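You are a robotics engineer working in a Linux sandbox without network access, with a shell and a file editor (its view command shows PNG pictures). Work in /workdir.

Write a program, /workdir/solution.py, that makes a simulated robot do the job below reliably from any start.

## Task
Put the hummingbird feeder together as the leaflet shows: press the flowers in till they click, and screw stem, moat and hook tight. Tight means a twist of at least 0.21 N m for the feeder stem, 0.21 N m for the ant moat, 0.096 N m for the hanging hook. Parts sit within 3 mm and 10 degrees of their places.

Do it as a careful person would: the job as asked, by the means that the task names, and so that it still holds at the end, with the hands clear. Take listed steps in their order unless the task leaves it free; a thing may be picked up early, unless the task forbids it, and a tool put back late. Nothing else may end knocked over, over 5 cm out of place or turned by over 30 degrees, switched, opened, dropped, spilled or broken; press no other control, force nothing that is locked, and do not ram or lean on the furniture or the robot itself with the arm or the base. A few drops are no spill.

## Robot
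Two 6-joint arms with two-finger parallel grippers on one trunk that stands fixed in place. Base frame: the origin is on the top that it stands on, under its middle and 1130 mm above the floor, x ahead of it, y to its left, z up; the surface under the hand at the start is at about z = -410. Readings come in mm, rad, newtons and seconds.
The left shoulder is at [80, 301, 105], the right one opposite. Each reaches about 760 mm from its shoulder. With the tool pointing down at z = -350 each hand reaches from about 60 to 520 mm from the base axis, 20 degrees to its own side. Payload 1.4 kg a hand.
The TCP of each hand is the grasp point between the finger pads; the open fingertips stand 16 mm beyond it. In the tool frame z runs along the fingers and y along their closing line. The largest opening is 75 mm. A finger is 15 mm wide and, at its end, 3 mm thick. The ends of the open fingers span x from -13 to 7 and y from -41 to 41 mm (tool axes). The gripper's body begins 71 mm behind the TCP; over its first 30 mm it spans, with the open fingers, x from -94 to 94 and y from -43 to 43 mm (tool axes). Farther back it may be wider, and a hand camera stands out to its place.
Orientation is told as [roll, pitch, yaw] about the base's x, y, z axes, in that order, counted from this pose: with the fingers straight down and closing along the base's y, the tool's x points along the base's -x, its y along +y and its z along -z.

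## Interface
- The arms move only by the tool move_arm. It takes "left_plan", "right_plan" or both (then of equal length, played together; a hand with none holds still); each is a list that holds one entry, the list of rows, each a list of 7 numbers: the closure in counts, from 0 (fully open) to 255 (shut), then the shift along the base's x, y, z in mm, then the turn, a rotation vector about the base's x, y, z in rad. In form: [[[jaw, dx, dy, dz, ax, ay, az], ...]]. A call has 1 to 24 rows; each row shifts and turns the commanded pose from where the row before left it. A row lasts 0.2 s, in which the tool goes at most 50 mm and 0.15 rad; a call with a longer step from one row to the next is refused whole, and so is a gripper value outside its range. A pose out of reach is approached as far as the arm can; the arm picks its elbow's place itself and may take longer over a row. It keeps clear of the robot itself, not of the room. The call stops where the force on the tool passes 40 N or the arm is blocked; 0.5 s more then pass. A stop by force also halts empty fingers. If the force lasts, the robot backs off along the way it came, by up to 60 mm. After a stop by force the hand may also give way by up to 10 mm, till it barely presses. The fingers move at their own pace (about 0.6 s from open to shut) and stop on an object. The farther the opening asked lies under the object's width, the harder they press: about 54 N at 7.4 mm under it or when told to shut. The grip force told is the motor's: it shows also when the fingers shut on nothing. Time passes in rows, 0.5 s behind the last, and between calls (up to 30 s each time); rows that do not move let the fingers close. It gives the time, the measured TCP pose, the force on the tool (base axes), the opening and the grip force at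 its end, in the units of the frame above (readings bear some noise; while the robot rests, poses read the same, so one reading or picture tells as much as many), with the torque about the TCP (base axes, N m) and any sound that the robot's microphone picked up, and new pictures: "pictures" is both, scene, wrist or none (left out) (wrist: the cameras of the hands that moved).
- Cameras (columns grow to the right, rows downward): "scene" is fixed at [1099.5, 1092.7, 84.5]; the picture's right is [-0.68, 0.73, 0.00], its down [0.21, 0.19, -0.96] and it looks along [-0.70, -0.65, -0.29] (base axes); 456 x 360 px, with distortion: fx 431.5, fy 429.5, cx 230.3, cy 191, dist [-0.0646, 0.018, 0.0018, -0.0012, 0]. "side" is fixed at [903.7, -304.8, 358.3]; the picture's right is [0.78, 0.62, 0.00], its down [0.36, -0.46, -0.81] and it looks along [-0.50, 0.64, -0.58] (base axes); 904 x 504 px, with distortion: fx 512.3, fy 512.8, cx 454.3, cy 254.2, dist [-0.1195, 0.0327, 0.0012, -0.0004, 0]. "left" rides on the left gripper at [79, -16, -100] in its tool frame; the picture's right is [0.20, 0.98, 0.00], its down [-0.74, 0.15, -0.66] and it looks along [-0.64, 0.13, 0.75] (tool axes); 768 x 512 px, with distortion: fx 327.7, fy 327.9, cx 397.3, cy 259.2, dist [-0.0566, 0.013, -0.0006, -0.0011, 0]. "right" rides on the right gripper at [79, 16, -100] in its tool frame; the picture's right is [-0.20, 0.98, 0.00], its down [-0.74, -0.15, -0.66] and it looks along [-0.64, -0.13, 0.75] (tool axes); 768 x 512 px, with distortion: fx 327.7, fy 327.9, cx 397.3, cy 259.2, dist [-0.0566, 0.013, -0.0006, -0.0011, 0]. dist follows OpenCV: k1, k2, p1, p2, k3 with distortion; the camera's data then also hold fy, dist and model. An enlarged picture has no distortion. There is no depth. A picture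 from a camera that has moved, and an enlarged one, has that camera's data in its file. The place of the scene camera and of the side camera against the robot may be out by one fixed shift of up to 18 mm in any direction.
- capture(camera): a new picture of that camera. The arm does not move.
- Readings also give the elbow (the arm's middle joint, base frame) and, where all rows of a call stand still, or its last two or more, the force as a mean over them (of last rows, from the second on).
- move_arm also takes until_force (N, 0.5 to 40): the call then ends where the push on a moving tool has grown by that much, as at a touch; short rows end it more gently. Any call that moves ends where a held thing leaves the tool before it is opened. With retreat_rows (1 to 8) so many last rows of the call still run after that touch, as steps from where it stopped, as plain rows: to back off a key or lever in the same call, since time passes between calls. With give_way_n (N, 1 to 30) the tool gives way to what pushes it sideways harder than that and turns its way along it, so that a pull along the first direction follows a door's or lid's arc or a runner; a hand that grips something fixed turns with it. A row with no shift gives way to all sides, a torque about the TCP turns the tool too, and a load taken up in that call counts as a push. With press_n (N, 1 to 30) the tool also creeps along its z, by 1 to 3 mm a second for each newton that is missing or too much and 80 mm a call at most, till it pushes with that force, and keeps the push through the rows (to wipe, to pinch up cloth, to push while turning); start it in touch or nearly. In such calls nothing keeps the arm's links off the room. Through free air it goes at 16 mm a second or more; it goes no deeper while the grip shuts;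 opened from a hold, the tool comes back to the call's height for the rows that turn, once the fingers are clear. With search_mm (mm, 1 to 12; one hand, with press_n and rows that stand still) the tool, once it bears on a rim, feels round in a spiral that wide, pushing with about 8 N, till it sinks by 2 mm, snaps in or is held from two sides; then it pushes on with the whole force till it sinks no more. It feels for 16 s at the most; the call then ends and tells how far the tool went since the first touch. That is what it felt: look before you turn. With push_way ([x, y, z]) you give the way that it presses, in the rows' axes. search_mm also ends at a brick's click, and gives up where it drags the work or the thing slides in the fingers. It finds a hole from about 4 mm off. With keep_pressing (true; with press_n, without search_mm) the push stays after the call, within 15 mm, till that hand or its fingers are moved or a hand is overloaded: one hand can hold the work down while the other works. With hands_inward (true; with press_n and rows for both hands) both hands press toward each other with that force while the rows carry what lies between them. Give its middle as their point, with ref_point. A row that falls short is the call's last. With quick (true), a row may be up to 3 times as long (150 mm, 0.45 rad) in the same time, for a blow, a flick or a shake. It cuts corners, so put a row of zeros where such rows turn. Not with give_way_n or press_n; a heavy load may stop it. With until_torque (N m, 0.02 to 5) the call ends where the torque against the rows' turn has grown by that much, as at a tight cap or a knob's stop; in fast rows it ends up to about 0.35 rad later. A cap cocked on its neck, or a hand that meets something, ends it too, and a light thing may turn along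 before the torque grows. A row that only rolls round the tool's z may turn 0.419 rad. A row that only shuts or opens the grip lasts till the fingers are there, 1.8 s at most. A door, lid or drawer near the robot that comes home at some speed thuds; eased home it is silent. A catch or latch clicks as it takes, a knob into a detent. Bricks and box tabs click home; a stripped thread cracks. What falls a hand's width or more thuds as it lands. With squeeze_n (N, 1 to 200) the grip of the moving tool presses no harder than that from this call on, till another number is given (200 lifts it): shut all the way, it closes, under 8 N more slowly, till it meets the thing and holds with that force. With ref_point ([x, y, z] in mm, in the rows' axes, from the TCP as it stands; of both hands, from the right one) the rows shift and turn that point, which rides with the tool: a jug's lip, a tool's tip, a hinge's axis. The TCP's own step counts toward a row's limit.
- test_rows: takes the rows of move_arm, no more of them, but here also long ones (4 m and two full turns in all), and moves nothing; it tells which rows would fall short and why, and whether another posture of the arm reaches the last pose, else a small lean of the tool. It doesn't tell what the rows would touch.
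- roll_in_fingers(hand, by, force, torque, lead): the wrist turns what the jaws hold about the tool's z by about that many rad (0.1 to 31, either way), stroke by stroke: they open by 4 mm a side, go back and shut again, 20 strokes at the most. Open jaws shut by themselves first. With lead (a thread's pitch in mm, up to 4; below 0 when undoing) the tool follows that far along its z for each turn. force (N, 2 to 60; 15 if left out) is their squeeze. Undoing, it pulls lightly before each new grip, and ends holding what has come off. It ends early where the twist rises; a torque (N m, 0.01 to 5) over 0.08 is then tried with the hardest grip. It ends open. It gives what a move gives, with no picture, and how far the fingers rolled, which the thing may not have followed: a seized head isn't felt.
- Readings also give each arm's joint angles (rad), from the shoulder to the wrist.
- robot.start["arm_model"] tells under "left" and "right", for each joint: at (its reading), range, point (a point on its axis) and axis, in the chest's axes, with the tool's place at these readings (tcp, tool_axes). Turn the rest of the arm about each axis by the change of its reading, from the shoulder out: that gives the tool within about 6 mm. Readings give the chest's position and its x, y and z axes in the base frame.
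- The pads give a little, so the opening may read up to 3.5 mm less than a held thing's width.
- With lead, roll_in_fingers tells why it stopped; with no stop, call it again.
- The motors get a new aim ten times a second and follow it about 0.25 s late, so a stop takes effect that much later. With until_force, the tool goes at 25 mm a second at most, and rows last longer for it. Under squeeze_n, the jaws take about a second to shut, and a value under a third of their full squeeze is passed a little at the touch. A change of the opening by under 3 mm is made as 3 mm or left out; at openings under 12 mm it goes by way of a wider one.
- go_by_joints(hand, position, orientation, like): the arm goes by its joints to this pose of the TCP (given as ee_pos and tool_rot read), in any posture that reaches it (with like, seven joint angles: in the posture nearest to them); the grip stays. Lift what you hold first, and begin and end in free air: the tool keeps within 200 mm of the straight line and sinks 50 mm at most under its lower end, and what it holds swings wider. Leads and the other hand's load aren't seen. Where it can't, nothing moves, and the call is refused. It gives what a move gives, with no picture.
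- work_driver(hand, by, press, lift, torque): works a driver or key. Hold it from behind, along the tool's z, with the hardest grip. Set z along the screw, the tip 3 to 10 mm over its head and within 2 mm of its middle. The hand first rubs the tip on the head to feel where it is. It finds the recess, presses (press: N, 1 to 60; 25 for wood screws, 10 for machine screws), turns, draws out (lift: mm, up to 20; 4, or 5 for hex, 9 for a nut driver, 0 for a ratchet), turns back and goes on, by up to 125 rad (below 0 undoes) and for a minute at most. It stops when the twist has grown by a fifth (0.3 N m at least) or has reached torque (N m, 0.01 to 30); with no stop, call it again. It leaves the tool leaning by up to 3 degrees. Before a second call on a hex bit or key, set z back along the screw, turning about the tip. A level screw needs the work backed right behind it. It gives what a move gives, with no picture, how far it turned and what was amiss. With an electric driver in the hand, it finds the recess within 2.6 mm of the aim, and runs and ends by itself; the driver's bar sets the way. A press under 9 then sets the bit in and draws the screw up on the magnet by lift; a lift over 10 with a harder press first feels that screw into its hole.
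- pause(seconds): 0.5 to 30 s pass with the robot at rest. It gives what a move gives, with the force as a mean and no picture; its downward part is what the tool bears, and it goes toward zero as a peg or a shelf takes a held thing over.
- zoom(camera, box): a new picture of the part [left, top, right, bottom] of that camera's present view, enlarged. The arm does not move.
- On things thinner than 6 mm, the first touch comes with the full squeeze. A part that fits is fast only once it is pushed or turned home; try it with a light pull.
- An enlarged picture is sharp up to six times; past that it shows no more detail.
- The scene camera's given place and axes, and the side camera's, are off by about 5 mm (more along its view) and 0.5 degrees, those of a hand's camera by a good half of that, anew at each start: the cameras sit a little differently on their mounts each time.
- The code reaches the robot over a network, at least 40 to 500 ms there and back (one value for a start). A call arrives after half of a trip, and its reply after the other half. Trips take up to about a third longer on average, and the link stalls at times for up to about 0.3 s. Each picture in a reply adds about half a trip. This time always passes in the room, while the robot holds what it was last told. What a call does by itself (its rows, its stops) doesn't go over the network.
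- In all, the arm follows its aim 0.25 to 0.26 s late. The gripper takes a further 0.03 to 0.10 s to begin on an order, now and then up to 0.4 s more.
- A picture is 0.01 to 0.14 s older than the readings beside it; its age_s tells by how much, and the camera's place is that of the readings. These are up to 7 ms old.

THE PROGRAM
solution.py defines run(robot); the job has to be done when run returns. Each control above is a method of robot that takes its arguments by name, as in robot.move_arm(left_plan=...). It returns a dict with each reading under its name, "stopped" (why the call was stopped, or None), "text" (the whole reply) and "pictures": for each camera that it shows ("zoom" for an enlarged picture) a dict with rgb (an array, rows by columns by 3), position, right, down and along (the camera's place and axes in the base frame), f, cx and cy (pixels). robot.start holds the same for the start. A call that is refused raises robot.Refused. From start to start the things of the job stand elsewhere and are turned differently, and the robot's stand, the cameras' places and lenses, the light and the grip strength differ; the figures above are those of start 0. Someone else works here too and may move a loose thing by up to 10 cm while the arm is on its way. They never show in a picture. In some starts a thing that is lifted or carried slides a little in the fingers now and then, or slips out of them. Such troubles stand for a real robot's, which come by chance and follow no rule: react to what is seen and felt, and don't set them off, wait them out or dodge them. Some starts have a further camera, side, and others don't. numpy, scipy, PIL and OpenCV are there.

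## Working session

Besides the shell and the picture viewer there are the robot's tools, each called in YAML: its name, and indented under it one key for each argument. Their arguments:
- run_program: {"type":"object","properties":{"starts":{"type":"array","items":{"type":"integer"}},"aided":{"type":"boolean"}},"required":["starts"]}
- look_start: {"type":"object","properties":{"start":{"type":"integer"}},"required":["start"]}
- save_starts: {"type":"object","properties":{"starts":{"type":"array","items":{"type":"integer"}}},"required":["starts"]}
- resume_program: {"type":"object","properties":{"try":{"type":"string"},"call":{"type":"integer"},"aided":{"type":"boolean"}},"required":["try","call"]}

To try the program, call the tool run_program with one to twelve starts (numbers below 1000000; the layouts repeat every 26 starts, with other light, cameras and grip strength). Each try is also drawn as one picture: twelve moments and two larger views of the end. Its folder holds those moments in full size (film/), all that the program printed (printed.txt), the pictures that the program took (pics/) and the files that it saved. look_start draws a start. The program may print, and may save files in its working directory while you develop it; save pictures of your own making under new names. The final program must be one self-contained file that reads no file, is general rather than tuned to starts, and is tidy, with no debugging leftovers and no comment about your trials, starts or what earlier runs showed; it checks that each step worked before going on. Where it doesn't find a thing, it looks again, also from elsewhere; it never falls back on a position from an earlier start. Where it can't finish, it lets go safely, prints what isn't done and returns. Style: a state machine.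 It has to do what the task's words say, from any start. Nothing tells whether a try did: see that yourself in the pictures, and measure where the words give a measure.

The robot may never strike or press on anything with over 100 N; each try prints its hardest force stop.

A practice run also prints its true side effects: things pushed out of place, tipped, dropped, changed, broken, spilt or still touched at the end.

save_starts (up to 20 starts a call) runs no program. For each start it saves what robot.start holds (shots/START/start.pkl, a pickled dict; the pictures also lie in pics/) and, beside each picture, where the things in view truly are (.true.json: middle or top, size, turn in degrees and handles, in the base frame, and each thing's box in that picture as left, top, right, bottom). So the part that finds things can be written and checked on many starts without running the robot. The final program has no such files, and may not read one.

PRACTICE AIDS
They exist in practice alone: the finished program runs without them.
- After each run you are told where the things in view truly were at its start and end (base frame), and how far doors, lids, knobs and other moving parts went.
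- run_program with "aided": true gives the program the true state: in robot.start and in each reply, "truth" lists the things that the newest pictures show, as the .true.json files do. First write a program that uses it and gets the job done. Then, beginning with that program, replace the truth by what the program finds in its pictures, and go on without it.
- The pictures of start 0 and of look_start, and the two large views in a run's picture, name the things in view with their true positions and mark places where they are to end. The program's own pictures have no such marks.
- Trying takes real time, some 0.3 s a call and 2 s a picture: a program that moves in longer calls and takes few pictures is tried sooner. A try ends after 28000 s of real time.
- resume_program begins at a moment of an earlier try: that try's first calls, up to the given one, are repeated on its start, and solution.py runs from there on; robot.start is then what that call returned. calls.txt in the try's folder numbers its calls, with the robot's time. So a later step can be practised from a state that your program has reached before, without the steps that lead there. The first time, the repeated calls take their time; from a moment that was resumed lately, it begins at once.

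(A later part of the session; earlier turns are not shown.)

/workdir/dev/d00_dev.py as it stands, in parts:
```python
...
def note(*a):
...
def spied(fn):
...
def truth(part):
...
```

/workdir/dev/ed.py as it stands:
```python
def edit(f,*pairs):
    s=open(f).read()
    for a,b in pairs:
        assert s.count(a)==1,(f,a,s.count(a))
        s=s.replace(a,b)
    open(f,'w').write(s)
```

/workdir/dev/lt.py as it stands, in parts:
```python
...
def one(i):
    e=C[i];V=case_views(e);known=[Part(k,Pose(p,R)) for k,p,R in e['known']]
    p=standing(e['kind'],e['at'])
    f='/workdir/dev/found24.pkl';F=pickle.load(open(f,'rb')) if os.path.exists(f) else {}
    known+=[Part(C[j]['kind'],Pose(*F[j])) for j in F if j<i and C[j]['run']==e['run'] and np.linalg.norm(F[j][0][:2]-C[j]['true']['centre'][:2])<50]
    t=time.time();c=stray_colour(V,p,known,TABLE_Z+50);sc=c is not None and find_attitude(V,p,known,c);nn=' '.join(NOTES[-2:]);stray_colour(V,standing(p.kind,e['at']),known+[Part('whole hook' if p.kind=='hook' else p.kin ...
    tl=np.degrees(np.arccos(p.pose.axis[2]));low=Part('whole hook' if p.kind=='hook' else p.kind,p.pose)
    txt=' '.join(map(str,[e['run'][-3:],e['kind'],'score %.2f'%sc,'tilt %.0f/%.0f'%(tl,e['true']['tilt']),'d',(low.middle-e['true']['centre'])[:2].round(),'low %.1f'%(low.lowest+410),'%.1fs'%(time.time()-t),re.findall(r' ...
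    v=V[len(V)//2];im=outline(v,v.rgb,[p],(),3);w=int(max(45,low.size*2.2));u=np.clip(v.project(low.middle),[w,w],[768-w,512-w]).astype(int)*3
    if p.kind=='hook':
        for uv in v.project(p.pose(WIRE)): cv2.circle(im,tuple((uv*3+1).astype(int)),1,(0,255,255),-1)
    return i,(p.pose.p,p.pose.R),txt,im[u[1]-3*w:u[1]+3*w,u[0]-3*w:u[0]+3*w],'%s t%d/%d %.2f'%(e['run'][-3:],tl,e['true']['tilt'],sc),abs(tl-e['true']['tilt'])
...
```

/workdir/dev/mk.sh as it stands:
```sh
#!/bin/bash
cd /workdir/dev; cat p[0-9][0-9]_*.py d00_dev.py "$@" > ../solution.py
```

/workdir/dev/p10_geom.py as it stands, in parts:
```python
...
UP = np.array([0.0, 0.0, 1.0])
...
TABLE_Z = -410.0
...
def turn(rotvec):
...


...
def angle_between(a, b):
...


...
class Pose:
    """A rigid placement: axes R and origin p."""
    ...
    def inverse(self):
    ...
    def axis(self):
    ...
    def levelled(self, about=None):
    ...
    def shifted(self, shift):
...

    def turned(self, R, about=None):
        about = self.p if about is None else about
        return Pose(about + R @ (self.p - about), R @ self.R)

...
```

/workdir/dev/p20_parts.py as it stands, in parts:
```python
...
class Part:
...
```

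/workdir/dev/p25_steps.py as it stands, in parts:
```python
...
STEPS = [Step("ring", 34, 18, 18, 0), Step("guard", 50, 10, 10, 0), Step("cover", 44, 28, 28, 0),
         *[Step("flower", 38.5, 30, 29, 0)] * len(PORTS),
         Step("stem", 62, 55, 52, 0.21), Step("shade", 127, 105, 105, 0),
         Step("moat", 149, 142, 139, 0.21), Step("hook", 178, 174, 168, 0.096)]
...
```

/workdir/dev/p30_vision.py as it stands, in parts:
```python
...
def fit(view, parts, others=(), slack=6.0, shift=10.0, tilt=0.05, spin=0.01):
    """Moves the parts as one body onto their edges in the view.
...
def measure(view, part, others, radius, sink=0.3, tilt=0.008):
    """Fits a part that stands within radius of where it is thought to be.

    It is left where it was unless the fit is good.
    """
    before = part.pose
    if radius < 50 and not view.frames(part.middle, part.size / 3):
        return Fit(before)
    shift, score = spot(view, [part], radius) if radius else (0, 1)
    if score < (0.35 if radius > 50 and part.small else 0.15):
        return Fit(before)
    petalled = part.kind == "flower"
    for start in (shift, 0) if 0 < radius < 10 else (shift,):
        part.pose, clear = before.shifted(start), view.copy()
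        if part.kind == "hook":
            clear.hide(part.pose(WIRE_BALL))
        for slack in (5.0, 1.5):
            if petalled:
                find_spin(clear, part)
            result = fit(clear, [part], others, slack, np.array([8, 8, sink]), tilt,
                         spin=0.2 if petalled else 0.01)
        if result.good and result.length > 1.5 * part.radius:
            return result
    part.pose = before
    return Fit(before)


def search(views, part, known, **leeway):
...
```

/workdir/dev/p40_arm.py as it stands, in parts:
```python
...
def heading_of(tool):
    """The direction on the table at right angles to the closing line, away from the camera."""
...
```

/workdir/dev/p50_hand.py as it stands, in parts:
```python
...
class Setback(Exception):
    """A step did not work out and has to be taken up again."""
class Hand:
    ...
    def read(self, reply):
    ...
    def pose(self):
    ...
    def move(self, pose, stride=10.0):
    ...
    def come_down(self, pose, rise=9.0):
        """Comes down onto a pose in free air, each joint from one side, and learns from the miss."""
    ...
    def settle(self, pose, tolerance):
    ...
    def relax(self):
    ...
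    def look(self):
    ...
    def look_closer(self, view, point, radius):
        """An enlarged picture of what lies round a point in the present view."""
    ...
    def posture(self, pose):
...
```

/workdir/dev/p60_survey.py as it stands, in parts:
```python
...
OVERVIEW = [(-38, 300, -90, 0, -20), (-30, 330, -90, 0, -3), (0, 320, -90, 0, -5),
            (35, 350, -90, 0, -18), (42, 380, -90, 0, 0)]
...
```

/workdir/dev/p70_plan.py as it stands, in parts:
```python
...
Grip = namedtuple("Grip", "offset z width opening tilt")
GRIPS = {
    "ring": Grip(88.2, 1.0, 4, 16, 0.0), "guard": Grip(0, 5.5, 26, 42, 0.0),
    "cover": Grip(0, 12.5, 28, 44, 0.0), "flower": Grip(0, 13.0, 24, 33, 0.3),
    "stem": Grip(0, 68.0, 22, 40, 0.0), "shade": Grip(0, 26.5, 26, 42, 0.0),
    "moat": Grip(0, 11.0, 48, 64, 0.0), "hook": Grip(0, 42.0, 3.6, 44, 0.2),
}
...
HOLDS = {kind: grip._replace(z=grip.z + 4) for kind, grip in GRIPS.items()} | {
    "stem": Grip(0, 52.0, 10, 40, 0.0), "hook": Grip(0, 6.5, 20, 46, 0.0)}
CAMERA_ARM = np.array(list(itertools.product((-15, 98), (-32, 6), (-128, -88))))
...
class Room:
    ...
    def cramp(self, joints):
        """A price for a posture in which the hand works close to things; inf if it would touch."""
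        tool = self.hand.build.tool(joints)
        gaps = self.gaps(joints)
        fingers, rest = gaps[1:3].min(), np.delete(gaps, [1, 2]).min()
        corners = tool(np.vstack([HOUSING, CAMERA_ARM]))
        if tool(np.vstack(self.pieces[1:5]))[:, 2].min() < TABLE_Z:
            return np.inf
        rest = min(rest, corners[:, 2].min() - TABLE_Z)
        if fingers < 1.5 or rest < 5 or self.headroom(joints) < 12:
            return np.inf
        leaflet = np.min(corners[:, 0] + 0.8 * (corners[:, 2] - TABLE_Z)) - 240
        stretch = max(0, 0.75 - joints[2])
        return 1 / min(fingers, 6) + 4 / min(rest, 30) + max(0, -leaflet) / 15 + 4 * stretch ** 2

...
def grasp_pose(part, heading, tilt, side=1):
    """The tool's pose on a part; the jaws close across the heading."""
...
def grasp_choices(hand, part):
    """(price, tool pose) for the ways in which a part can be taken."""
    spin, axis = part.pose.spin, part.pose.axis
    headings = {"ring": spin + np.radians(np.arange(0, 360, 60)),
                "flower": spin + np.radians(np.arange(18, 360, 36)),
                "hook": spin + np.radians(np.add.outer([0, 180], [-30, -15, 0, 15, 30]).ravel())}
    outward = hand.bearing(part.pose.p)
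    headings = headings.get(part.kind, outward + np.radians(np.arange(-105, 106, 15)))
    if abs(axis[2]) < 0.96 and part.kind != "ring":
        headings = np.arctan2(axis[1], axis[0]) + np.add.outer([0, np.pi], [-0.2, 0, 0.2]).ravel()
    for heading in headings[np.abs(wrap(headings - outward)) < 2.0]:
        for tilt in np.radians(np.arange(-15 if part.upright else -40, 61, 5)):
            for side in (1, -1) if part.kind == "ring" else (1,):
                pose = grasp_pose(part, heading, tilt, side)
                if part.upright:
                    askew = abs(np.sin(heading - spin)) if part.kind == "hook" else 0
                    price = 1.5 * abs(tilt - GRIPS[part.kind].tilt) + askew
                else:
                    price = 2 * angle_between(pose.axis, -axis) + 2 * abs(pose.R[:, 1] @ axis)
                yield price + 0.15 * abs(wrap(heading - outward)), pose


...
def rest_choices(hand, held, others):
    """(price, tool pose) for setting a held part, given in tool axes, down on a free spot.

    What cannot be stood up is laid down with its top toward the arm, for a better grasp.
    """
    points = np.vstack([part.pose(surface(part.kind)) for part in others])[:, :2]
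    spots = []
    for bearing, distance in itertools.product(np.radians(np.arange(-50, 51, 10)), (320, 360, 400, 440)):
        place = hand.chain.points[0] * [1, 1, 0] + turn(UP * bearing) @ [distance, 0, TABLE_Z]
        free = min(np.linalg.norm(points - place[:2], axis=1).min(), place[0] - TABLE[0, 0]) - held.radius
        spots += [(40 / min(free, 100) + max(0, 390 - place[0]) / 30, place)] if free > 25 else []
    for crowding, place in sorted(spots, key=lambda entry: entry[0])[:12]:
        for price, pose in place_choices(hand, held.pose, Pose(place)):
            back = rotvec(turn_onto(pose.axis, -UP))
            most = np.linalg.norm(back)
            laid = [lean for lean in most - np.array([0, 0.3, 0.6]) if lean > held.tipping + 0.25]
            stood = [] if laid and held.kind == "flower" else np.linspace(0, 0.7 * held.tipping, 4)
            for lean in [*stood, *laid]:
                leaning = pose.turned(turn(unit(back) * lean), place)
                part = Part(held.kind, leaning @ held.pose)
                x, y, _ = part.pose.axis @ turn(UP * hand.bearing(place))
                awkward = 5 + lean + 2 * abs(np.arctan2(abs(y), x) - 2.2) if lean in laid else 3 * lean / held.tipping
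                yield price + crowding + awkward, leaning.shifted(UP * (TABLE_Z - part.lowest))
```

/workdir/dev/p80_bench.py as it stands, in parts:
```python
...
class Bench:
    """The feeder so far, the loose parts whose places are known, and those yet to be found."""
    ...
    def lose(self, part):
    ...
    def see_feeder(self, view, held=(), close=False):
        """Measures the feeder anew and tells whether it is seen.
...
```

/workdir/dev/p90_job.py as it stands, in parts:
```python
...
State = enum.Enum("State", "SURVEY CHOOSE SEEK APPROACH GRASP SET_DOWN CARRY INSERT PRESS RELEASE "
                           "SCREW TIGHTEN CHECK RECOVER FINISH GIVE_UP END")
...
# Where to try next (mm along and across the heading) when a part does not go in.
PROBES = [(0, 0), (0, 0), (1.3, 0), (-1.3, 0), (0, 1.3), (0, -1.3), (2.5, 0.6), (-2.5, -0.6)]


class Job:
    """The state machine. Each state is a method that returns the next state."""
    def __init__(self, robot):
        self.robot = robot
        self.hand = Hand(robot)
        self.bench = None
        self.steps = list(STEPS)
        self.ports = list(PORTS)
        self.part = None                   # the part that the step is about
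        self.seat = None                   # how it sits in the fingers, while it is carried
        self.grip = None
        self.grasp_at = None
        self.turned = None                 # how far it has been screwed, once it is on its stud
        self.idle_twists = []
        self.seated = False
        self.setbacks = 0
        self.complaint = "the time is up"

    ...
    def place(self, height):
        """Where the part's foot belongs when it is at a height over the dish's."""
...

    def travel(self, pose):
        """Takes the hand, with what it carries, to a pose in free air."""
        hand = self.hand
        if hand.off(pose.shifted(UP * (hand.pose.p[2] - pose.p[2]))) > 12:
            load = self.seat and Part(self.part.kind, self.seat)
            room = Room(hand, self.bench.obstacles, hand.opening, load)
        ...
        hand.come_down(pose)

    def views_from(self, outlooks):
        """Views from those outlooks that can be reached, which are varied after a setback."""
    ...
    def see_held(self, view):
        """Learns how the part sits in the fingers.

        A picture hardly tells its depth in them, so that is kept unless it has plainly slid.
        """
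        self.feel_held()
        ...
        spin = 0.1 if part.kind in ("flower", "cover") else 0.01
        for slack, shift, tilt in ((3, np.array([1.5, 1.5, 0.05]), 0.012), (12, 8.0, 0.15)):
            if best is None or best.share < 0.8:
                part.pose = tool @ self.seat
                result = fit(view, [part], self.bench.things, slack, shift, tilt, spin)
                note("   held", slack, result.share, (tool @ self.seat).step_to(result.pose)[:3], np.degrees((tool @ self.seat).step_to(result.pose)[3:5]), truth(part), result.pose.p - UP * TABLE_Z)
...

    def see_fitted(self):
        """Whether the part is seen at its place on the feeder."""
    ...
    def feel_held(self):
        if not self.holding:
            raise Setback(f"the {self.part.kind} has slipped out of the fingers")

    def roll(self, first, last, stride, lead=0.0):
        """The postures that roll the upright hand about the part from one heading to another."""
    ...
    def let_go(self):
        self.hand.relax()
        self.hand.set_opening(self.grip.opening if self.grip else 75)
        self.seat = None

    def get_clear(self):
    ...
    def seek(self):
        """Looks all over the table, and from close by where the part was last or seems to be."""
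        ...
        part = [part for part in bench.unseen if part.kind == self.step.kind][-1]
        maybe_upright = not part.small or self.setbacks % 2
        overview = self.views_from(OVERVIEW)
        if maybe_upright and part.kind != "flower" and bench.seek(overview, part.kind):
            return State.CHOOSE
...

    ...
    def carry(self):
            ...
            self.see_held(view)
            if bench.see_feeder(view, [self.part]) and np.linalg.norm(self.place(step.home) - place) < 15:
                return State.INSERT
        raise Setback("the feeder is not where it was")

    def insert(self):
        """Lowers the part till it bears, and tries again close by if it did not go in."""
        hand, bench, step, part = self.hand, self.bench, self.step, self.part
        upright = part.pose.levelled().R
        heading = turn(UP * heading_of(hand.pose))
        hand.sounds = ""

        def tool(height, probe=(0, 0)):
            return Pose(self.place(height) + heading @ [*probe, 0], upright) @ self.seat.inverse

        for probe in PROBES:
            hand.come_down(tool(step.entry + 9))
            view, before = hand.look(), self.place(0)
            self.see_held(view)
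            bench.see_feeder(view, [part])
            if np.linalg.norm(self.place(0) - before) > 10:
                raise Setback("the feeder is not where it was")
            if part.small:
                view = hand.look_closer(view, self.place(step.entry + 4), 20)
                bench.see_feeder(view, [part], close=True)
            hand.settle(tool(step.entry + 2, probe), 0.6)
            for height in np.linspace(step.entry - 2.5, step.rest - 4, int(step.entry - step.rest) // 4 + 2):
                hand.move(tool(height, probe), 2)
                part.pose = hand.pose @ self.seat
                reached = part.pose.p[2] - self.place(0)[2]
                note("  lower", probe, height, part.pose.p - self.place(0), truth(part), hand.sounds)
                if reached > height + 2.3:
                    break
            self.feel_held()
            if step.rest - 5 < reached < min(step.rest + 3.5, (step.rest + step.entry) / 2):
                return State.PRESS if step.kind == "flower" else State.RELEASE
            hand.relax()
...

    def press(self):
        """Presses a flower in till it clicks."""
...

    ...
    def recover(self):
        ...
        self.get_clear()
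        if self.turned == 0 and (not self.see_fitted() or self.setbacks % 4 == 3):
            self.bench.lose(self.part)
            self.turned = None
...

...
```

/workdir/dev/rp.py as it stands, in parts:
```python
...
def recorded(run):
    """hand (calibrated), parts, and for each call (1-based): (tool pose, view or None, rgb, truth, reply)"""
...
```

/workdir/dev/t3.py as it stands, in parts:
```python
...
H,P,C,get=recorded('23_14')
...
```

```bash
cd /workdir/dev; cat > /tmp/e1.py <<'EOF'
import sys; sys.path.insert(0,'/workdir/dev')
from ed import edit
edit('p10_geom.py',('''    def turned(self, R, about=None):''','''    def slid(self, sight, rise):
        """The pose moved along a line of sight till it has risen by so much."""
        return self.shifted(sight * rise / sight[2])

    def turned(self, R, about=None):'''))
edit('p30_vision.py',
('''    It is left where it was unless the fit is good.
    """''','''    It is left where it was unless the fit is good. A wide part may look a little too large or
    small; it is then fitted at another distance and slid back to its height.
    """'''),
('''    for start in (shift, 0) if 0 < radius < 10 else (shift,):
''','''    for depth, start in itertools.product((sink,) if part.small or sink > 1 else (sink, 3.0),
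                                          (shift, 0) if 0 < radius < 10 else (shift,)):
'''),
('''np.array([8, 8, sink]), tilt,
                         spin''','''np.array([8, 8, depth]), tilt,
                         spin'''),
('''        if result.good and result.length > 1.5 * part.radius:
            return result
''','''        if result.good and result.length > 1.5 * part.radius:
            if depth > sink:
                note("   resized", part.kind, result.share, part.pose.p - before.p)
                part.pose = part.pose.slid(part.middle - view.pose.p, before.p[2] - part.pose.p[2])
            return result
'''))
edit('p70_plan.py',
('''"stem": Grip(0, 52.0, 10, 40, 0.0), "hook": Grip(0, 6.5, 20, 46, 0.0)}''','''"stem": Grip(0, 52.0, 10, 32, 0.0), "hook": Grip(0, 6.5, 20, 38, 0.0)}'''),
('''        """A price for a posture in which the hand works close to things; inf if it would touch."""''',
 '''        """A price for a posture in which the hand works close to things; inf if it would hit them."""'''),
('''        if fingers < 1.5 or rest < 5''','''        if fingers < -2 or rest < 5'''),
('''        return 1 / min(fingers, 6) + 4 / min(rest, 30) + max(0, -leaflet) / 15 + 4 * stretch ** 2''',
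 '''        return (1 / np.clip(fingers, 1.5, 6) + 3 * max(0, 1.5 - fingers) + 4 / min(rest, 30)
                + max(0, -leaflet) / 15 + 4 * stretch ** 2)'''),
('''        headings = np.arctan2(axis[1], axis[0]) + np.add.outer([0, np.pi], [-0.2, 0, 0.2]).ravel()''',
 '''        headings = np.arctan2(axis[1], axis[0]) + np.add.outer([0, np.pi], np.arange(-3, 4) * 0.22).ravel()'''),
('''                    price = 2 * angle_between(pose.axis, -axis) + 2 * abs(pose.R[:, 1] @ axis)''',
 '''                    askew = abs(pose.R[:, 1] @ axis)
                    price = 2 * angle_between(pose.axis, -axis) + 2 * askew + 6 * askew ** 2'''),
('''            laid = [lean for lean in most - np.array([0, 0.3, 0.6]) if lean > held.tipping + 0.25]''',
 '''            laid = [lean for lean in most - np.array([0, 0.3, 0.6, 0.75, 0.9]) if lean > held.tipping + 0.25]'''),
('''                awkward = 5 + lean + 2 * abs(np.arctan2(abs(y), x) - 2.2) if lean in laid else 3 * lean / held.tipping
                yield price + crowding + awkward, leaning.shifted(UP * (TABLE_Z - part.lowest))''',
 '''                awkward = 3 * lean / held.tipping
                if lean in laid:
                    awkward = 5 + lean + 8 * max(0, lean - 1.5) + 2 * abs(np.arctan2(abs(y), x) - 2.2)
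                yield price + crowding + awkward, leaning.shifted(UP * (TABLE_Z - part.lowest))'''))
edit('p90_job.py',
('''PROBES = [(0, 0), (0, 0), (1.3, 0), (-1.3, 0), (0, 1.3), (0, -1.3), (2.5, 0.6), (-2.5, -0.6)]
''','''PROBES = [(0, 0), (0, 0), (1.3, 0), (-1.3, 0), (0, 1.3), (0, -1.3), (2.5, 0.6), (-2.5, -0.6)]
RIM = (0, 5)                               # so far aside, a small part is sure not to go in
'''),
('''        self.grasp_at = None
''','''        self.grasp_at = None
        self.attitude = None               # its axes as it is to go in
'''),
('''    def travel(self, pose):''','''    def tool_at(self, height, probe=(0, 0)):
        """The tool's pose that has the part upright at a height over its place, or beside that."""
        tool = Pose(self.place(height), self.attitude) @ self.seat.inverse
        return tool.shifted(turn(UP * heading_of(tool)) @ [*probe, 0])

    def lower(self, probe, first, last):
        """Lowers the part step by step till it bears; returns the height that it has come to."""
        for height in np.linspace(first, last, int(first - last) // 4 + 2):
            self.hand.move(self.tool_at(height, probe), 2)
            self.part.pose = self.hand.pose @ self.seat
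            reached = self.part.pose.p[2] - self.place(0)[2]
            note("  lower", probe, height, self.part.pose.p - self.place(0), truth(self.part), self.hand.sounds)
            if reached > height + 2.3:
                break
        self.feel_held()
        return reached

    def learn_depth(self, reached):
        """Takes the height at which the part bears on the rim for how deep it sits in the fingers."""
        hand, part, error = self.hand, self.part, self.step.entry - reached
        hand.relax()
        if abs(error) < 7:
            sight = part.middle - hand.pose(hand.build.mount.p)
            self.seat = hand.pose.inverse @ (hand.pose @ self.seat).slid(sight, error)

    def travel(self, pose):'''),
('''        for slack, shift, tilt in ((3, np.array([1.5, 1.5, 0.05]), 0.012), (12, 8.0, 0.15)):
            if best is None or best.share < 0.8:
                part.pose = tool @ self.seat
                result = fit(view, [part], self.bench.things, slack, shift, tilt, spin)''',
'''        for slack, shift, tilt in ((3, [1.5, 1.5, 0.05], 0.012),
                                   (12, [8, 8, 0.5 if part.small else 8], 0.15)):
            if best is None or best.share < 0.7:
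                part.pose = tool @ self.seat
                result = fit(view, [part], self.bench.things, slack, shift, tilt, spin)'''),
('''        A picture hardly tells its depth in them, so that is kept unless it has plainly slid.''',
 '''        A picture hardly tells its depth in them, so that is kept unless a wide part has slid.'''),
('''        maybe_upright = not part.small or self.setbacks % 2
        overview = self.views_from(OVERVIEW)
        if maybe_upright and part.kind != "flower" and bench.seek(overview, part.kind):''',
'''        doubt = {"flower": 4, "hook": 4, "stem": 2, "moat": 2}.get(part.kind, 1)   # that it still stands
        overview = self.views_from(OVERVIEW)
        if (self.setbacks + 1) % doubt == 0 and bench.seek(overview, part.kind):'''),
('''        if not self.holding:
            raise Setback(f"the fingers missed the {part.kind}")
        if part.kind == "cover":''','''        if not self.holding:
            self.bench.lose(part)
            raise Setback(f"the fingers missed the {part.kind}")
        if part.kind == "cover":'''),
('''np.linalg.norm(self.place(step.home) - place) < 15:
                return State.INSERT''','''np.linalg.norm(self.place(step.home) - place) < 15:
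                self.attitude = self.part.pose.levelled().R
                return State.INSERT'''),
('''        self.hand.relax()
        if self.bench is None:
            return State.SURVEY''','''        self.hand.relax()
        empty = self.hand.opening < 1.2
        if self.bench is None:
            return State.SURVEY'''),
('''        if self.turned == 0 and (not self.see_fitted() or self.setbacks % 4 == 3):
''','''        if self.turned is not None and (
                empty or self.turned == 0 and (self.setbacks % 4 == 3 or not self.see_fitted())):
'''))
s=open('p90_job.py').read()
a=s.index('    def insert(self):');b=s.index('    def press(self):')
s=s[:a]+'''    def insert(self):
        """Lowers the part till it bears, and tries again close by if it did not go in.

        A small part goes in by only a little. So it is set on the rim, to have a height to compare
        with: at once if it is threaded or has been through a setback, else when it has missed.
        """
        hand, bench, step, part = self.hand, self.bench, self.step, self.part
        hand.sounds = ""
        for misses, probe in enumerate(PROBES):
            if part.small and misses == (0 if step.twist or self.setbacks else 1):
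                hand.come_down(self.tool_at(step.entry + 9, RIM))
                self.learn_depth(self.lower(RIM, step.entry + 3, step.entry - 10))
            hand.come_down(self.tool_at(step.entry + 9))
            view, before = hand.look(), self.place(0)
            self.see_held(view)
            bench.see_feeder(view, [part])
            if np.linalg.norm(self.place(0) - before) > 10:
                raise Setback("the feeder is not where it was")
            if part.small:
                view = hand.look_closer(view, self.place(step.entry + 4), 20)
                bench.see_feeder(view, [part], close=True)
            hand.settle(self.tool_at(step.entry + 2, probe), 0.6)
            reached = self.lower(probe, step.entry - 2.5, step.rest - 4)
            if -5 < reached - step.rest < min(6, 0.5 * (step.entry - step.rest)):
                return State.PRESS if step.kind == "flower" else State.RELEASE
            hand.relax()
            if not part.small:
                self.learn_depth(reached)
        raise Setback(f"the {part.kind} does not go in")

'''+s[b:]
open('p90_job.py','w').write(s)
EOF
python /tmp/e1.py; python t9.py 2>&1 | cut -c1-260; cat t3.py
```

```text
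('26_153', 921, 'hook', (552.2, 413.9, 16.7), (558, 400), 104) az -80.0 ['cover', 'dish', 'flower', 'guard', 'moat', 'ring', 'shade', 'socket', 'stem']
<Pose object at 0x7fd5d3dc6810>
   -55 35:ok 40:ok 45:r5 50:r5
   -43 25:ok 30:ok 35:ok 40:ok 45:ok 50:ok 55:x 60:x
('26_15', 1049, 'hook', (445.7, 363.8, 7.8), (423, 383), 55) az 130.0 ['cover', 'dish', 'flower', 'guard', 'moat', 'ring', 'shade', 'socket', 'stem']
None
   93 -30:f-3 -25:f-3 -20:f-3 -15:f-3 -10:f-1 -5:f-1 0:f-0 5:f1 10:f1 15:f1 20:f1 25:r0 30:r0 35:r0 40:r0 45:r0
   106 -35:f1 -30:f-0 -25:f1 -20:f1 -15:r0 -10:r0 -5:r0 0:r0 5:r0 10:r0 15:r0 20:r0 25:r0
   -87 -25:r0 -20:r0 -15:r0 -10:r0 -5:r0 0:r0 5:r0 10:r0 15:r0 20:r0 25:r0 30:f1 35:f1 40:f1 45:f-0
   -74 -20:f-1 -15:f-0 -10:f1 -5:f1 0:r0 5:r0 10:r0 15:r0 20:r0 25:r0 30:r0 35:r0 40:r0 45:r0 50:r0 55:r0 60:r0
   -62 -10:f-2 -5:f-2 0:f-1 5:f-1 10:f-1 15:f1 20:r0 25:r0 30:r0 35:r0 40:r0 45:r0 50:r0 55:r0 60:r0
   -49 -10:f-2 -5:f-2 0:f-2 5:f-2 10:f-2 15:f-2 20:f-2 25:f-1 30:f0 35:f0 40:f0 45:f0 50:f0 55:f1 60:f1
   -37 -5:f-2 0:f-2 5:f-2 10:f-2 15:f-2 20:f-2 25:f-1 30:f-1 35:f-1 40:f-0 45:f-0 50:f-0 55:f-0 60:f-0
   -24 -5:f-2 0:f-2 5:f-2 10:f-2 15:f-2 20:f-2 25:f-2 30:f-2 35:f-2 40:f-2 45:f-2 50:f-2 55:f-2
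   -11 -5:f-2 0:f-2 5:f-2 10:f-2 15:f-2 20:f-2 25:f-2 30:f-2 35:f-2 40:f-2 45:f-2 50:f-2
('26_15', 1049, 'hook', (445.7, 363.8, 3), (423, 383), 72) az 130.0 ['cover', 'dish', 'flower', 'guard', 'moat', 'ring', 'shade', 'socket', 'stem']
None
   93 -25:f-2 -20:f-2 -15:f-3 -10:f-3 -5:f-3 0:f-1 5:f-0 10:f-0 15:r0 20:r0 25:r0 30:r0 35:r0 40:r0 45:r0
   106 -35:r4 -30:f1 -25:f1 -20:f1 -15:f1 -10:f1 -5:r0 0:r0 5:r0 10:r0 15:r0 20:r0 25:r0
   -87 -25:r0 -20:r0 -15:r0 -10:r0 -5:r0 0:r0 5:r0 10:r0 15:r0 20:r0 25:r0 30:r0 35:f0 40:f-0 45:f-0
   -74 -15:f-1 -10:f-1 -5:f1 0:f1 5:r0 10:r0 15:r0 20:r0 25:r0 30:r0 35:r0 40:r0 45:r0 50:r0 55:r0 60:r0
   -62 -10:f-3 -5:f-3 0:f-2 5:f-1 10:f-1 15:f-1 20:f1 25:r0 30:r0 35:r0 40:r0 45:r0 50:r0 55:r0 60:T
   -49 -10:f-3 -5:f-3 0:f-3 5:f-3 10:f-2 15:f-2 20:f-2 25:f-2 30:f-0 35:f0 40:f0 45:f0 50:f1 55:r0 60:T
   -37 -5:f-2 0:f-2 5:f-2 10:f-2 15:f-2 20:f-2 25:f-2 30:f-2 35:f-1 40:f-0 45:f-1 50:f-1 55:f-1 60:T
   -24 -5:f-3 0:f-3 5:f-3 10:f-3 15:f-3 20:f-3 25:f-3 30:f-2 35:f-2 40:f-2 45:f-2 50:f-2 55:f-1
   -11 -5:f-2 0:f-3 5:f-3 10:f-3 15:f-3 20:f-3 25:f-3 30:f-3 35:f-3 40:f-3 45:f-2 50:f-2
('26_140', 400, 'flower', (424.8, 458, 3), (416, 472), 54) az 99.0 ['cover', 'dish', 'flower', 'guard', 'hook', 'moat', 'ring', 'shade', 'socket', 'stem']
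<Pose object at 0x7fd5d749ef90>
   61 -10:ok -5:ok 0:ok 5:ok 10:ok 15:ok 20:ok 25:ok 30:f-1 35:f-1 40:f-1 45:f-1 50:f-1 55:f-1 60:f-2
   74 -15:ok -10:ok -5:ok 0:ok 5:ok 10:ok 15:ok 20:ok 25:ok 30:f-1 35:f-1 40:f-1 45:f-1 50:f-1 55:f-1 60:f-1
   87 -20:ok -15:ok -10:ok -5:ok 0:ok 5:ok 10:ok 15:ok 20:ok 25:ok 30:f-1 35:f-1 40:f-1 45:f-1 50:f-1 55:f-1
   99 -30:ok -25:ok -20:ok -15:ok -10:ok -5:ok 0:ok 5:ok 10:ok 15:ok 20:ok 25:ok 30:ok 35:ok 40:ok
   112 -40:f-2 -35:f-1 -30:ok -25:ok -20:ok -15:ok -10:ok -5:ok 0:ok 5:ok 10:ok 15:ok 20:ok
   -106 -35:f-1 -30:f-1 -25:ok -20:ok -15:ok -10:ok -5:ok 0:ok 5:ok 10:ok
   -93 -30:f-1 -25:ok -20:ok -15:ok -10:ok -5:ok 0:ok 5:ok 10:ok 15:ok 20:ok 25:ok 30:ok 35:ok
   -81 -20:ok -15:ok -10:ok -5:ok 0:ok 5:ok 10:ok 15:ok 20:ok 25:ok 30:ok 35:ok 40:ok 45:ok 50:f0 55:f0
   -68 -15:ok -10:ok -5:ok 0:ok 5:ok 10:ok 15:ok 20:ok 25:ok 30:ok 35:ok 40:ok 45:ok 50:f-1 55:f-1 60:f-1
   -56 -10:ok -5:ok 0:ok 5:ok 10:ok 15:ok 20:ok 25:ok 30:ok 35:ok 40:ok 45:ok 50:f-1 55:f-1 60:f-1
   -43 -5:ok 0:ok 5:ok 10:ok 15:ok 20:ok 25:ok 30:ok 35:ok 40:ok 45:ok 50:f-1 55:f-1 60:f-1
from rp import *
import time
H,P,C,get=recorded('23_14')
others=[P['dish'],P['shade'],P['moat']]
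def show(pose,part):
    if pose is None: return 'none'
    return 'y%+4d t%+3d lean%3d'%(np.degrees(wrap(heading_of(pose)-H.bearing(pose.p))),np.degrees(np.arcsin(-pose.R[2,0])),np.degrees(angle_between(pose.axis,-part.pose.axis)))
others=[P['dish']]
for kind,tilt,xy in (('stem',92,(480,330)),('hook',100,(540,380)),('flower',180,(460,520)),('flower',90,(460,520)),('flower',56,(460,520)),('moat',149,(480,0)),('moat',90,(480,0)),('flower',90,(340,100))):
    for az in (0,60,120,180) if tilt<180 else (0,):
        p=Part(kind,Pose([*xy,0],turn(UP*(H.bearing(np.r_[xy,0])+np.radians(az)))@turn([0,np.radians(tilt),0])@turn(UP*np.pi/2)))
        s='';t=time.time()
        for n in range(4):
            p.pose=p.pose.shifted(UP*(TABLE_Z-Part('whole hook' if kind=='hook' else kind,p.pose).lowest))
            g=best_posture(H,Room(H,others,HOLDS[kind].opening),grasp_choices(H,p));s+=' | '+show(g,p)
            if not g or kind=='flower' and angle_between(g.axis,-p.pose.axis)<0.65: break
            seat=g.inverse@p.pose;r=best_posture(H,Room(H,others,HOLDS[kind].opening),rest_choices(H,Part(kind,seat),others))
            if not r: s+=' none';break
            p.pose=r@seat;l=np.degrees(angle_between(p.pose.axis,UP))
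            s+=' -> '+show(r,p)[:11]+'part %d az %d d %d'%(l,np.degrees(wrap(np.arctan2(p.pose.axis[1],p.pose.axis[0])-H.bearing(p.pose.p))),np.linalg.norm(p.pose.p[:2]-[60,300]))
            if l<np.degrees(p.tipping): break
            rest={'flower':(56,90,180),'moat':(90,149),'stem':(92,),'hook':(100,)}[kind];rest=min(rest,key=lambda a:abs(a-l))
            p.pose=p.pose.turned(turn(unit(np.cross(UP,p.pose.axis))*np.radians(rest-l)))
        print(kind,tilt,az,s,'%.1fs'%(time.time()-t))
```

```bash
cd /workdir/dev; timeout 550 python t3.py 2>&1 | grep -v '^\[' | cut -c1-260
```

```text
stem 92 0  | y  +0 t+14 lean107 -> y +98 t+34 part 72 az 104 d 400 | y -83 t+45 lean 47 -> y+103 t-47 part 0 az -72 d 400 3.9s
stem 92 60  | y +54 t+10 lean102 -> y +99 t+34 part 67 az 104 d 400 | y -83 t+45 lean 46 -> y+103 t-47 part 0 az -74 d 400 3.6s
stem 92 120  | y -67 t+45 lean 47 -> y+103 t-47 part 0 az -137 d 400 0.8s
stem 92 180  | y  +0 t+25 lean 67 -> y-105 t-52 part 14 az 75 d 360 3.2s
hook 100 0  | y  +0 t+20 lean119 -> y +90 t+42 part 77 az 90 d 400 | y -91 t+34 lean 65 -> y-104 t-32 part 32 az 75 d 400 6.8s
hook 100 60  | y +59 t+25 lean125 -> y +90 t+42 part 82 az 90 d 400 | y -91 t+34 lean 64 -> y-104 t-32 part 32 az 75 d 400 7.0s
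hook 100 120  | y -61 t+45 lean 55 -> y+104 t-33 part 21 az -74 d 400 2.5s
hook 100 180  | y  +0 t+29 lean 70 -> y-104 t-37 part 32 az 75 d 360 3.3s
flower 180 0  | y -36 t+39 lean140 -> y-105 t-34 part 105 az 75 d 400 | y +72 t-10 lean 80 -> y+104 t+34 part 45 az 104 d 400 | y -78 t+45 lean 10 2.8s
flower 90 0  | y  +0 t+14 lean105 -> y+103 t+34 part 70 az 104 d 400 | y -78 t+45 lean 11 0.4s
flower 90 60  | y +58 t+14 lean105 -> y+103 t+34 part 70 az 104 d 400 | y -78 t+45 lean 11 0.5s
flower 90 120  | y -62 t+45 lean 45 -> y +61 t +0 part 45 az -120 d 400 | y +62 t+45 lean 11 0.1s
flower 90 180  | y  +0 t+29 lean 59 -> y +60 t-17 part 42 az -119 d 360 | y +63 t+45 lean 10 0.2s
flower 56 0  | y  +0 t+14 lean 71 -> y+103 t+17 part 53 az 104 d 440 | y -77 t+45 lean 10 0.2s
flower 56 60  | y +58 t+14 lean 71 -> y+103 t+17 part 53 az 105 d 440 | y -77 t+45 lean 10 0.3s
flower 56 120  | y -62 t+45 lean 10 0.0s
flower 56 180  | y  +0 t+29 lean 26 0.1s
moat 149 0  | y  +0 t+45 lean166 -> y-105 t-42 part 123 az 75 d 360 | y +72 t-25 lean124 -> y -88 t+42 part 81 az -90 d 400 | y +93 t+45 lean 45 -> y -89 t-31 part 13 az 90 d 360 10.1s
moat 149 60  | y +47 t+45 lean164 -> y+117 t-38 part 121 az -81 d 360 | y +88 t+45 lean104 -> y +53 t-17 part 87 az -121 d 360 | y +61 t+50 lean 39 -> y-103 t-40 part 0 az -59 d 360 9.8s
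moat 149 120  | y -48 t+45 lean104 -> y -53 t-17 part 87 az 121 d 360 | y -61 t+34 lean 55 -> y-104 t-41 part 13 az 75 d 360 5.1s
moat 149 180  | y  +0 t+45 lean104 -> y -61 t-17 part 86 az 120 d 360 | y -62 t+35 lean 54 -> y-104 t-41 part 13 az 75 d 360 5.0s
moat 90 0  | y  +0 t+29 lean119 -> y+103 t+34 part 85 az 104 d 400 | y -78 t+50 lean 39 -> y-103 t-39 part 0 az -105 d 360 4.0s
moat 90 60  | y +46 t+35 lean124 -> y +83 t+41 part 81 az 96 d 400 | y -86 t+45 lean 45 -> y -89 t-31 part 13 az 90 d 360 5.2s
moat 90 120  | y -62 t+39 lean 50 -> y-104 t-36 part 13 az 75 d 400 1.6s
moat 90 180  | y  +0 t+50 lean 40 -> y-103 t-40 part 0 az 94 d 360 0.9s
flower 90 0  | y  +0 t -5 lean 85 -> y+103 t+34 part 50 az 104 d 360 | y -77 t+29 lean 25 0.2s
flower 90 60  | y +57 t-14 lean 75 -> y+103 t+17 part 57 az 105 d 439 | y -77 t+39 lean 16 0.2s
flower 90 120  | y -63 t+45 lean 45 -> y -61 t +0 part 45 az 120 d 400 | y -62 t+45 lean 10 0.1s
flower 90 180  | y  +0 t+29 lean 59 -> y -60 t-17 part 42 az 120 d 360 | y -62 t+35 lean 20 0.2s
```

```bash
cd /workdir/dev; cat > dv.py <<'EOF'
TIME_LIMIT=3300
run=spied(run)
EOF
./mk.sh dv.py; timeout 550 python replay.py 23_13 2>&1 | tail -25 | cut -c1-200; ls ../runs | tail -30; df -h /workdir | tail -1; nproc
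```

```text
[53]   down [ 0.65  1.23 -0.92] [ 1.  0.  2.  1.  1. -2.] [-0.9  1.  -1.  -1.  -1.  -0.9]
[54] look 25 [ 0.47 -0.19  0.08] -28.37 yaw 2.56 tilt -0.00 T(324 46 z0 y92 t0)
[54] == GRASP ring
[55]   down [ 1.56  0.02 -0.78] [ 2.  2.  0.  1.  2. -3.] [-0.9  1.  -1.   1.  -1.  -0.9]
[56]   down [ 2.58 -0.56  1.33] [ 1.  3. -3.  1.  2. -3.] [-0.9  1.  -1.   1.  -1.  -0.9]
[57]   down [ 0.84  0.04 -0.6 ] [ 0.  2. -3.  1.  2. -4.] [-0.9  1.  -1.   1.  -1.  -0.9]
[58] at grasp [ 0.79 -0.45 -0.87] T(324 46 z0 y92 t0)
[59] closed 3.30 T(321 48 z0 y89 t0)
[61]    held 3 0.88 [-2.82  2.44 -0.01] [ 0.25 -0.27] T(321 48 z41 y90 t1) [316.01  42.82  41.46]
[61] == CARRY ring
[63]   down [-1.76 -1.47  1.13] [-1.  3. -5.  2.  2. -4.] [-1.  1. -1. -1. -1. -1.]
[64]    held 3 0.78 [-1.15  0.09 -0.02] [1.19 0.68] T(340 325 z83 y122 t1) [335.08 320.95  82.53]
[64]    feeder 0 False 1 0.93 282 [-0.27  0.85 -0.01] -0.00 T(338 323 z0 y122 t0)
[64] == INSERT ring
[65]   down [ 1.69 -0.3  -2.01] [-1.  0.  0. -0. -0. -3.] [-1.  1. -1. -1. -1. -1.]
[66]    held 3 0.77 [-0.26 -0.14 -0.01] [0.44 0.16] T(337 324 z44 y123 t1) [332.37 320.59  43.96]
[66]    feeder 0 False 1 0.77 273 [-0.52  0.26 -0.01] 0.00 T(338 323 z0 y122 t0)
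[67]   down [ 2.44 -0.73 -1.76] [-3.  3. -2. -3. -7. -6.] [-1.  1. -1. -1. -1. -1.]
[68]   down [ 1.54 -0.88 -2.9 ] [ -4.   5.  -4.  -6. -12.  -8.] [-1.  1. -1. -1. -1. -1.]
[69]   down [ 0.46 -0.16 -4.33] [ -6.   9.  -7. -10. -12.  -9.] [-1.  1. -1. -1. -1. -1.]
[70]   down [ 1.36 -0.25 -0.78] [ -9.  12. -10. -12. -12. -12.] [-1.  1. -1. -1. -1. -1.]
[71]   lower (0, 0) 31.50 [-1.16  0.24 33.57] T(338 325 z34 y122 t0) 
[72]   lower (0, 0) 28.00 [-1.25 -0.33 30.32] T(338 325 z30 y122 t0) 
[75]   down [ 4.55 -1.52 19.36] [-12.  12.  -8. -12. -12. -12.] [-1.  1. -1. -1. -1. -1.]
diverged at 76: move_arm vs capture
023_start22
023_start24
024_start104
024_start105
024_start106
024_start107
024_start108
024_start109
024_start110
024_start111
025_start1
025_start12
025_start17
025_start20
025_start22
025_start3
025_start6
025_start8
026_start12
026_start130
026_start131
026_start133
026_start135
026_start137
026_start140
026_start144
026_start15
026_start151
026_start153
026_start17
/dev/vda        252G  8.8G   73G  11% /
2
```

```bash
cd /workdir/dev; cat > t10.py <<'EOF'
# fake robot: exercises gauge code on an ideal arm
from rp import *
H,P,C,get=recorded('26_130')
class Fake:
    Refused=Exception
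    def __init__(s): s.start=H.robot.start
job=Job.__new__(Job);job.hand=H;job.steps=[s for s in STEPS if s.kind=='moat'];job.setbacks=0
job.bench=Bench.__new__(Bench);job.bench.feeder=[P['dish']];job.bench.loose=[]
job.part=Part('moat',P['moat'].pose);job.grip=GRIPS['moat']
g=grasp_pose(job.part,0,0);job.seat=g.inverse@job.part.pose;job.attitude=np.eye(3)
H.joints=H.goal=H.posture(job.tool_at(160));H.closure=255;H.opening=47
def cmd(aims,**k):
    j=H.goal
    z=(H.build.tool(j,H.lean)@job.seat).p[2]-job.place(0)[2]
    if z>=146: H.joints=j
    H.aim=j;return True
H.command=cmd
H.come_down(job.tool_at(158,RIM));r=job.lower(RIM,152,139);print(r,job.seat.p);job.learn_depth(r);print(job.seat.p)
EOF
timeout 500 python t10.py | tail -12
```

```text
[0]   down [ 0.08  0.02 -0.01] [0. 0. 0. 0. 0. 0.] [-1.  1. -1. -1. -1. -1.]
[0]   lower (0, 5) 152.00 [ -0.09   4.97 152.01]  heard: snapheard: snapheard: snapheard: snapheard: snapheard: snap
[0]   lower (0, 5) 148.75 [ -0.09   4.97 148.76]  heard: snapheard: snapheard: snapheard: snapheard: snapheard: snap
[0]   lower (0, 5) 145.50 [ -0.09   4.97 148.76]  heard: snapheard: snapheard: snapheard: snapheard: snapheard: snap
148.75877891611486 [ 1.  0. 28.]
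[ 1.18 -0.04 27.76]
```

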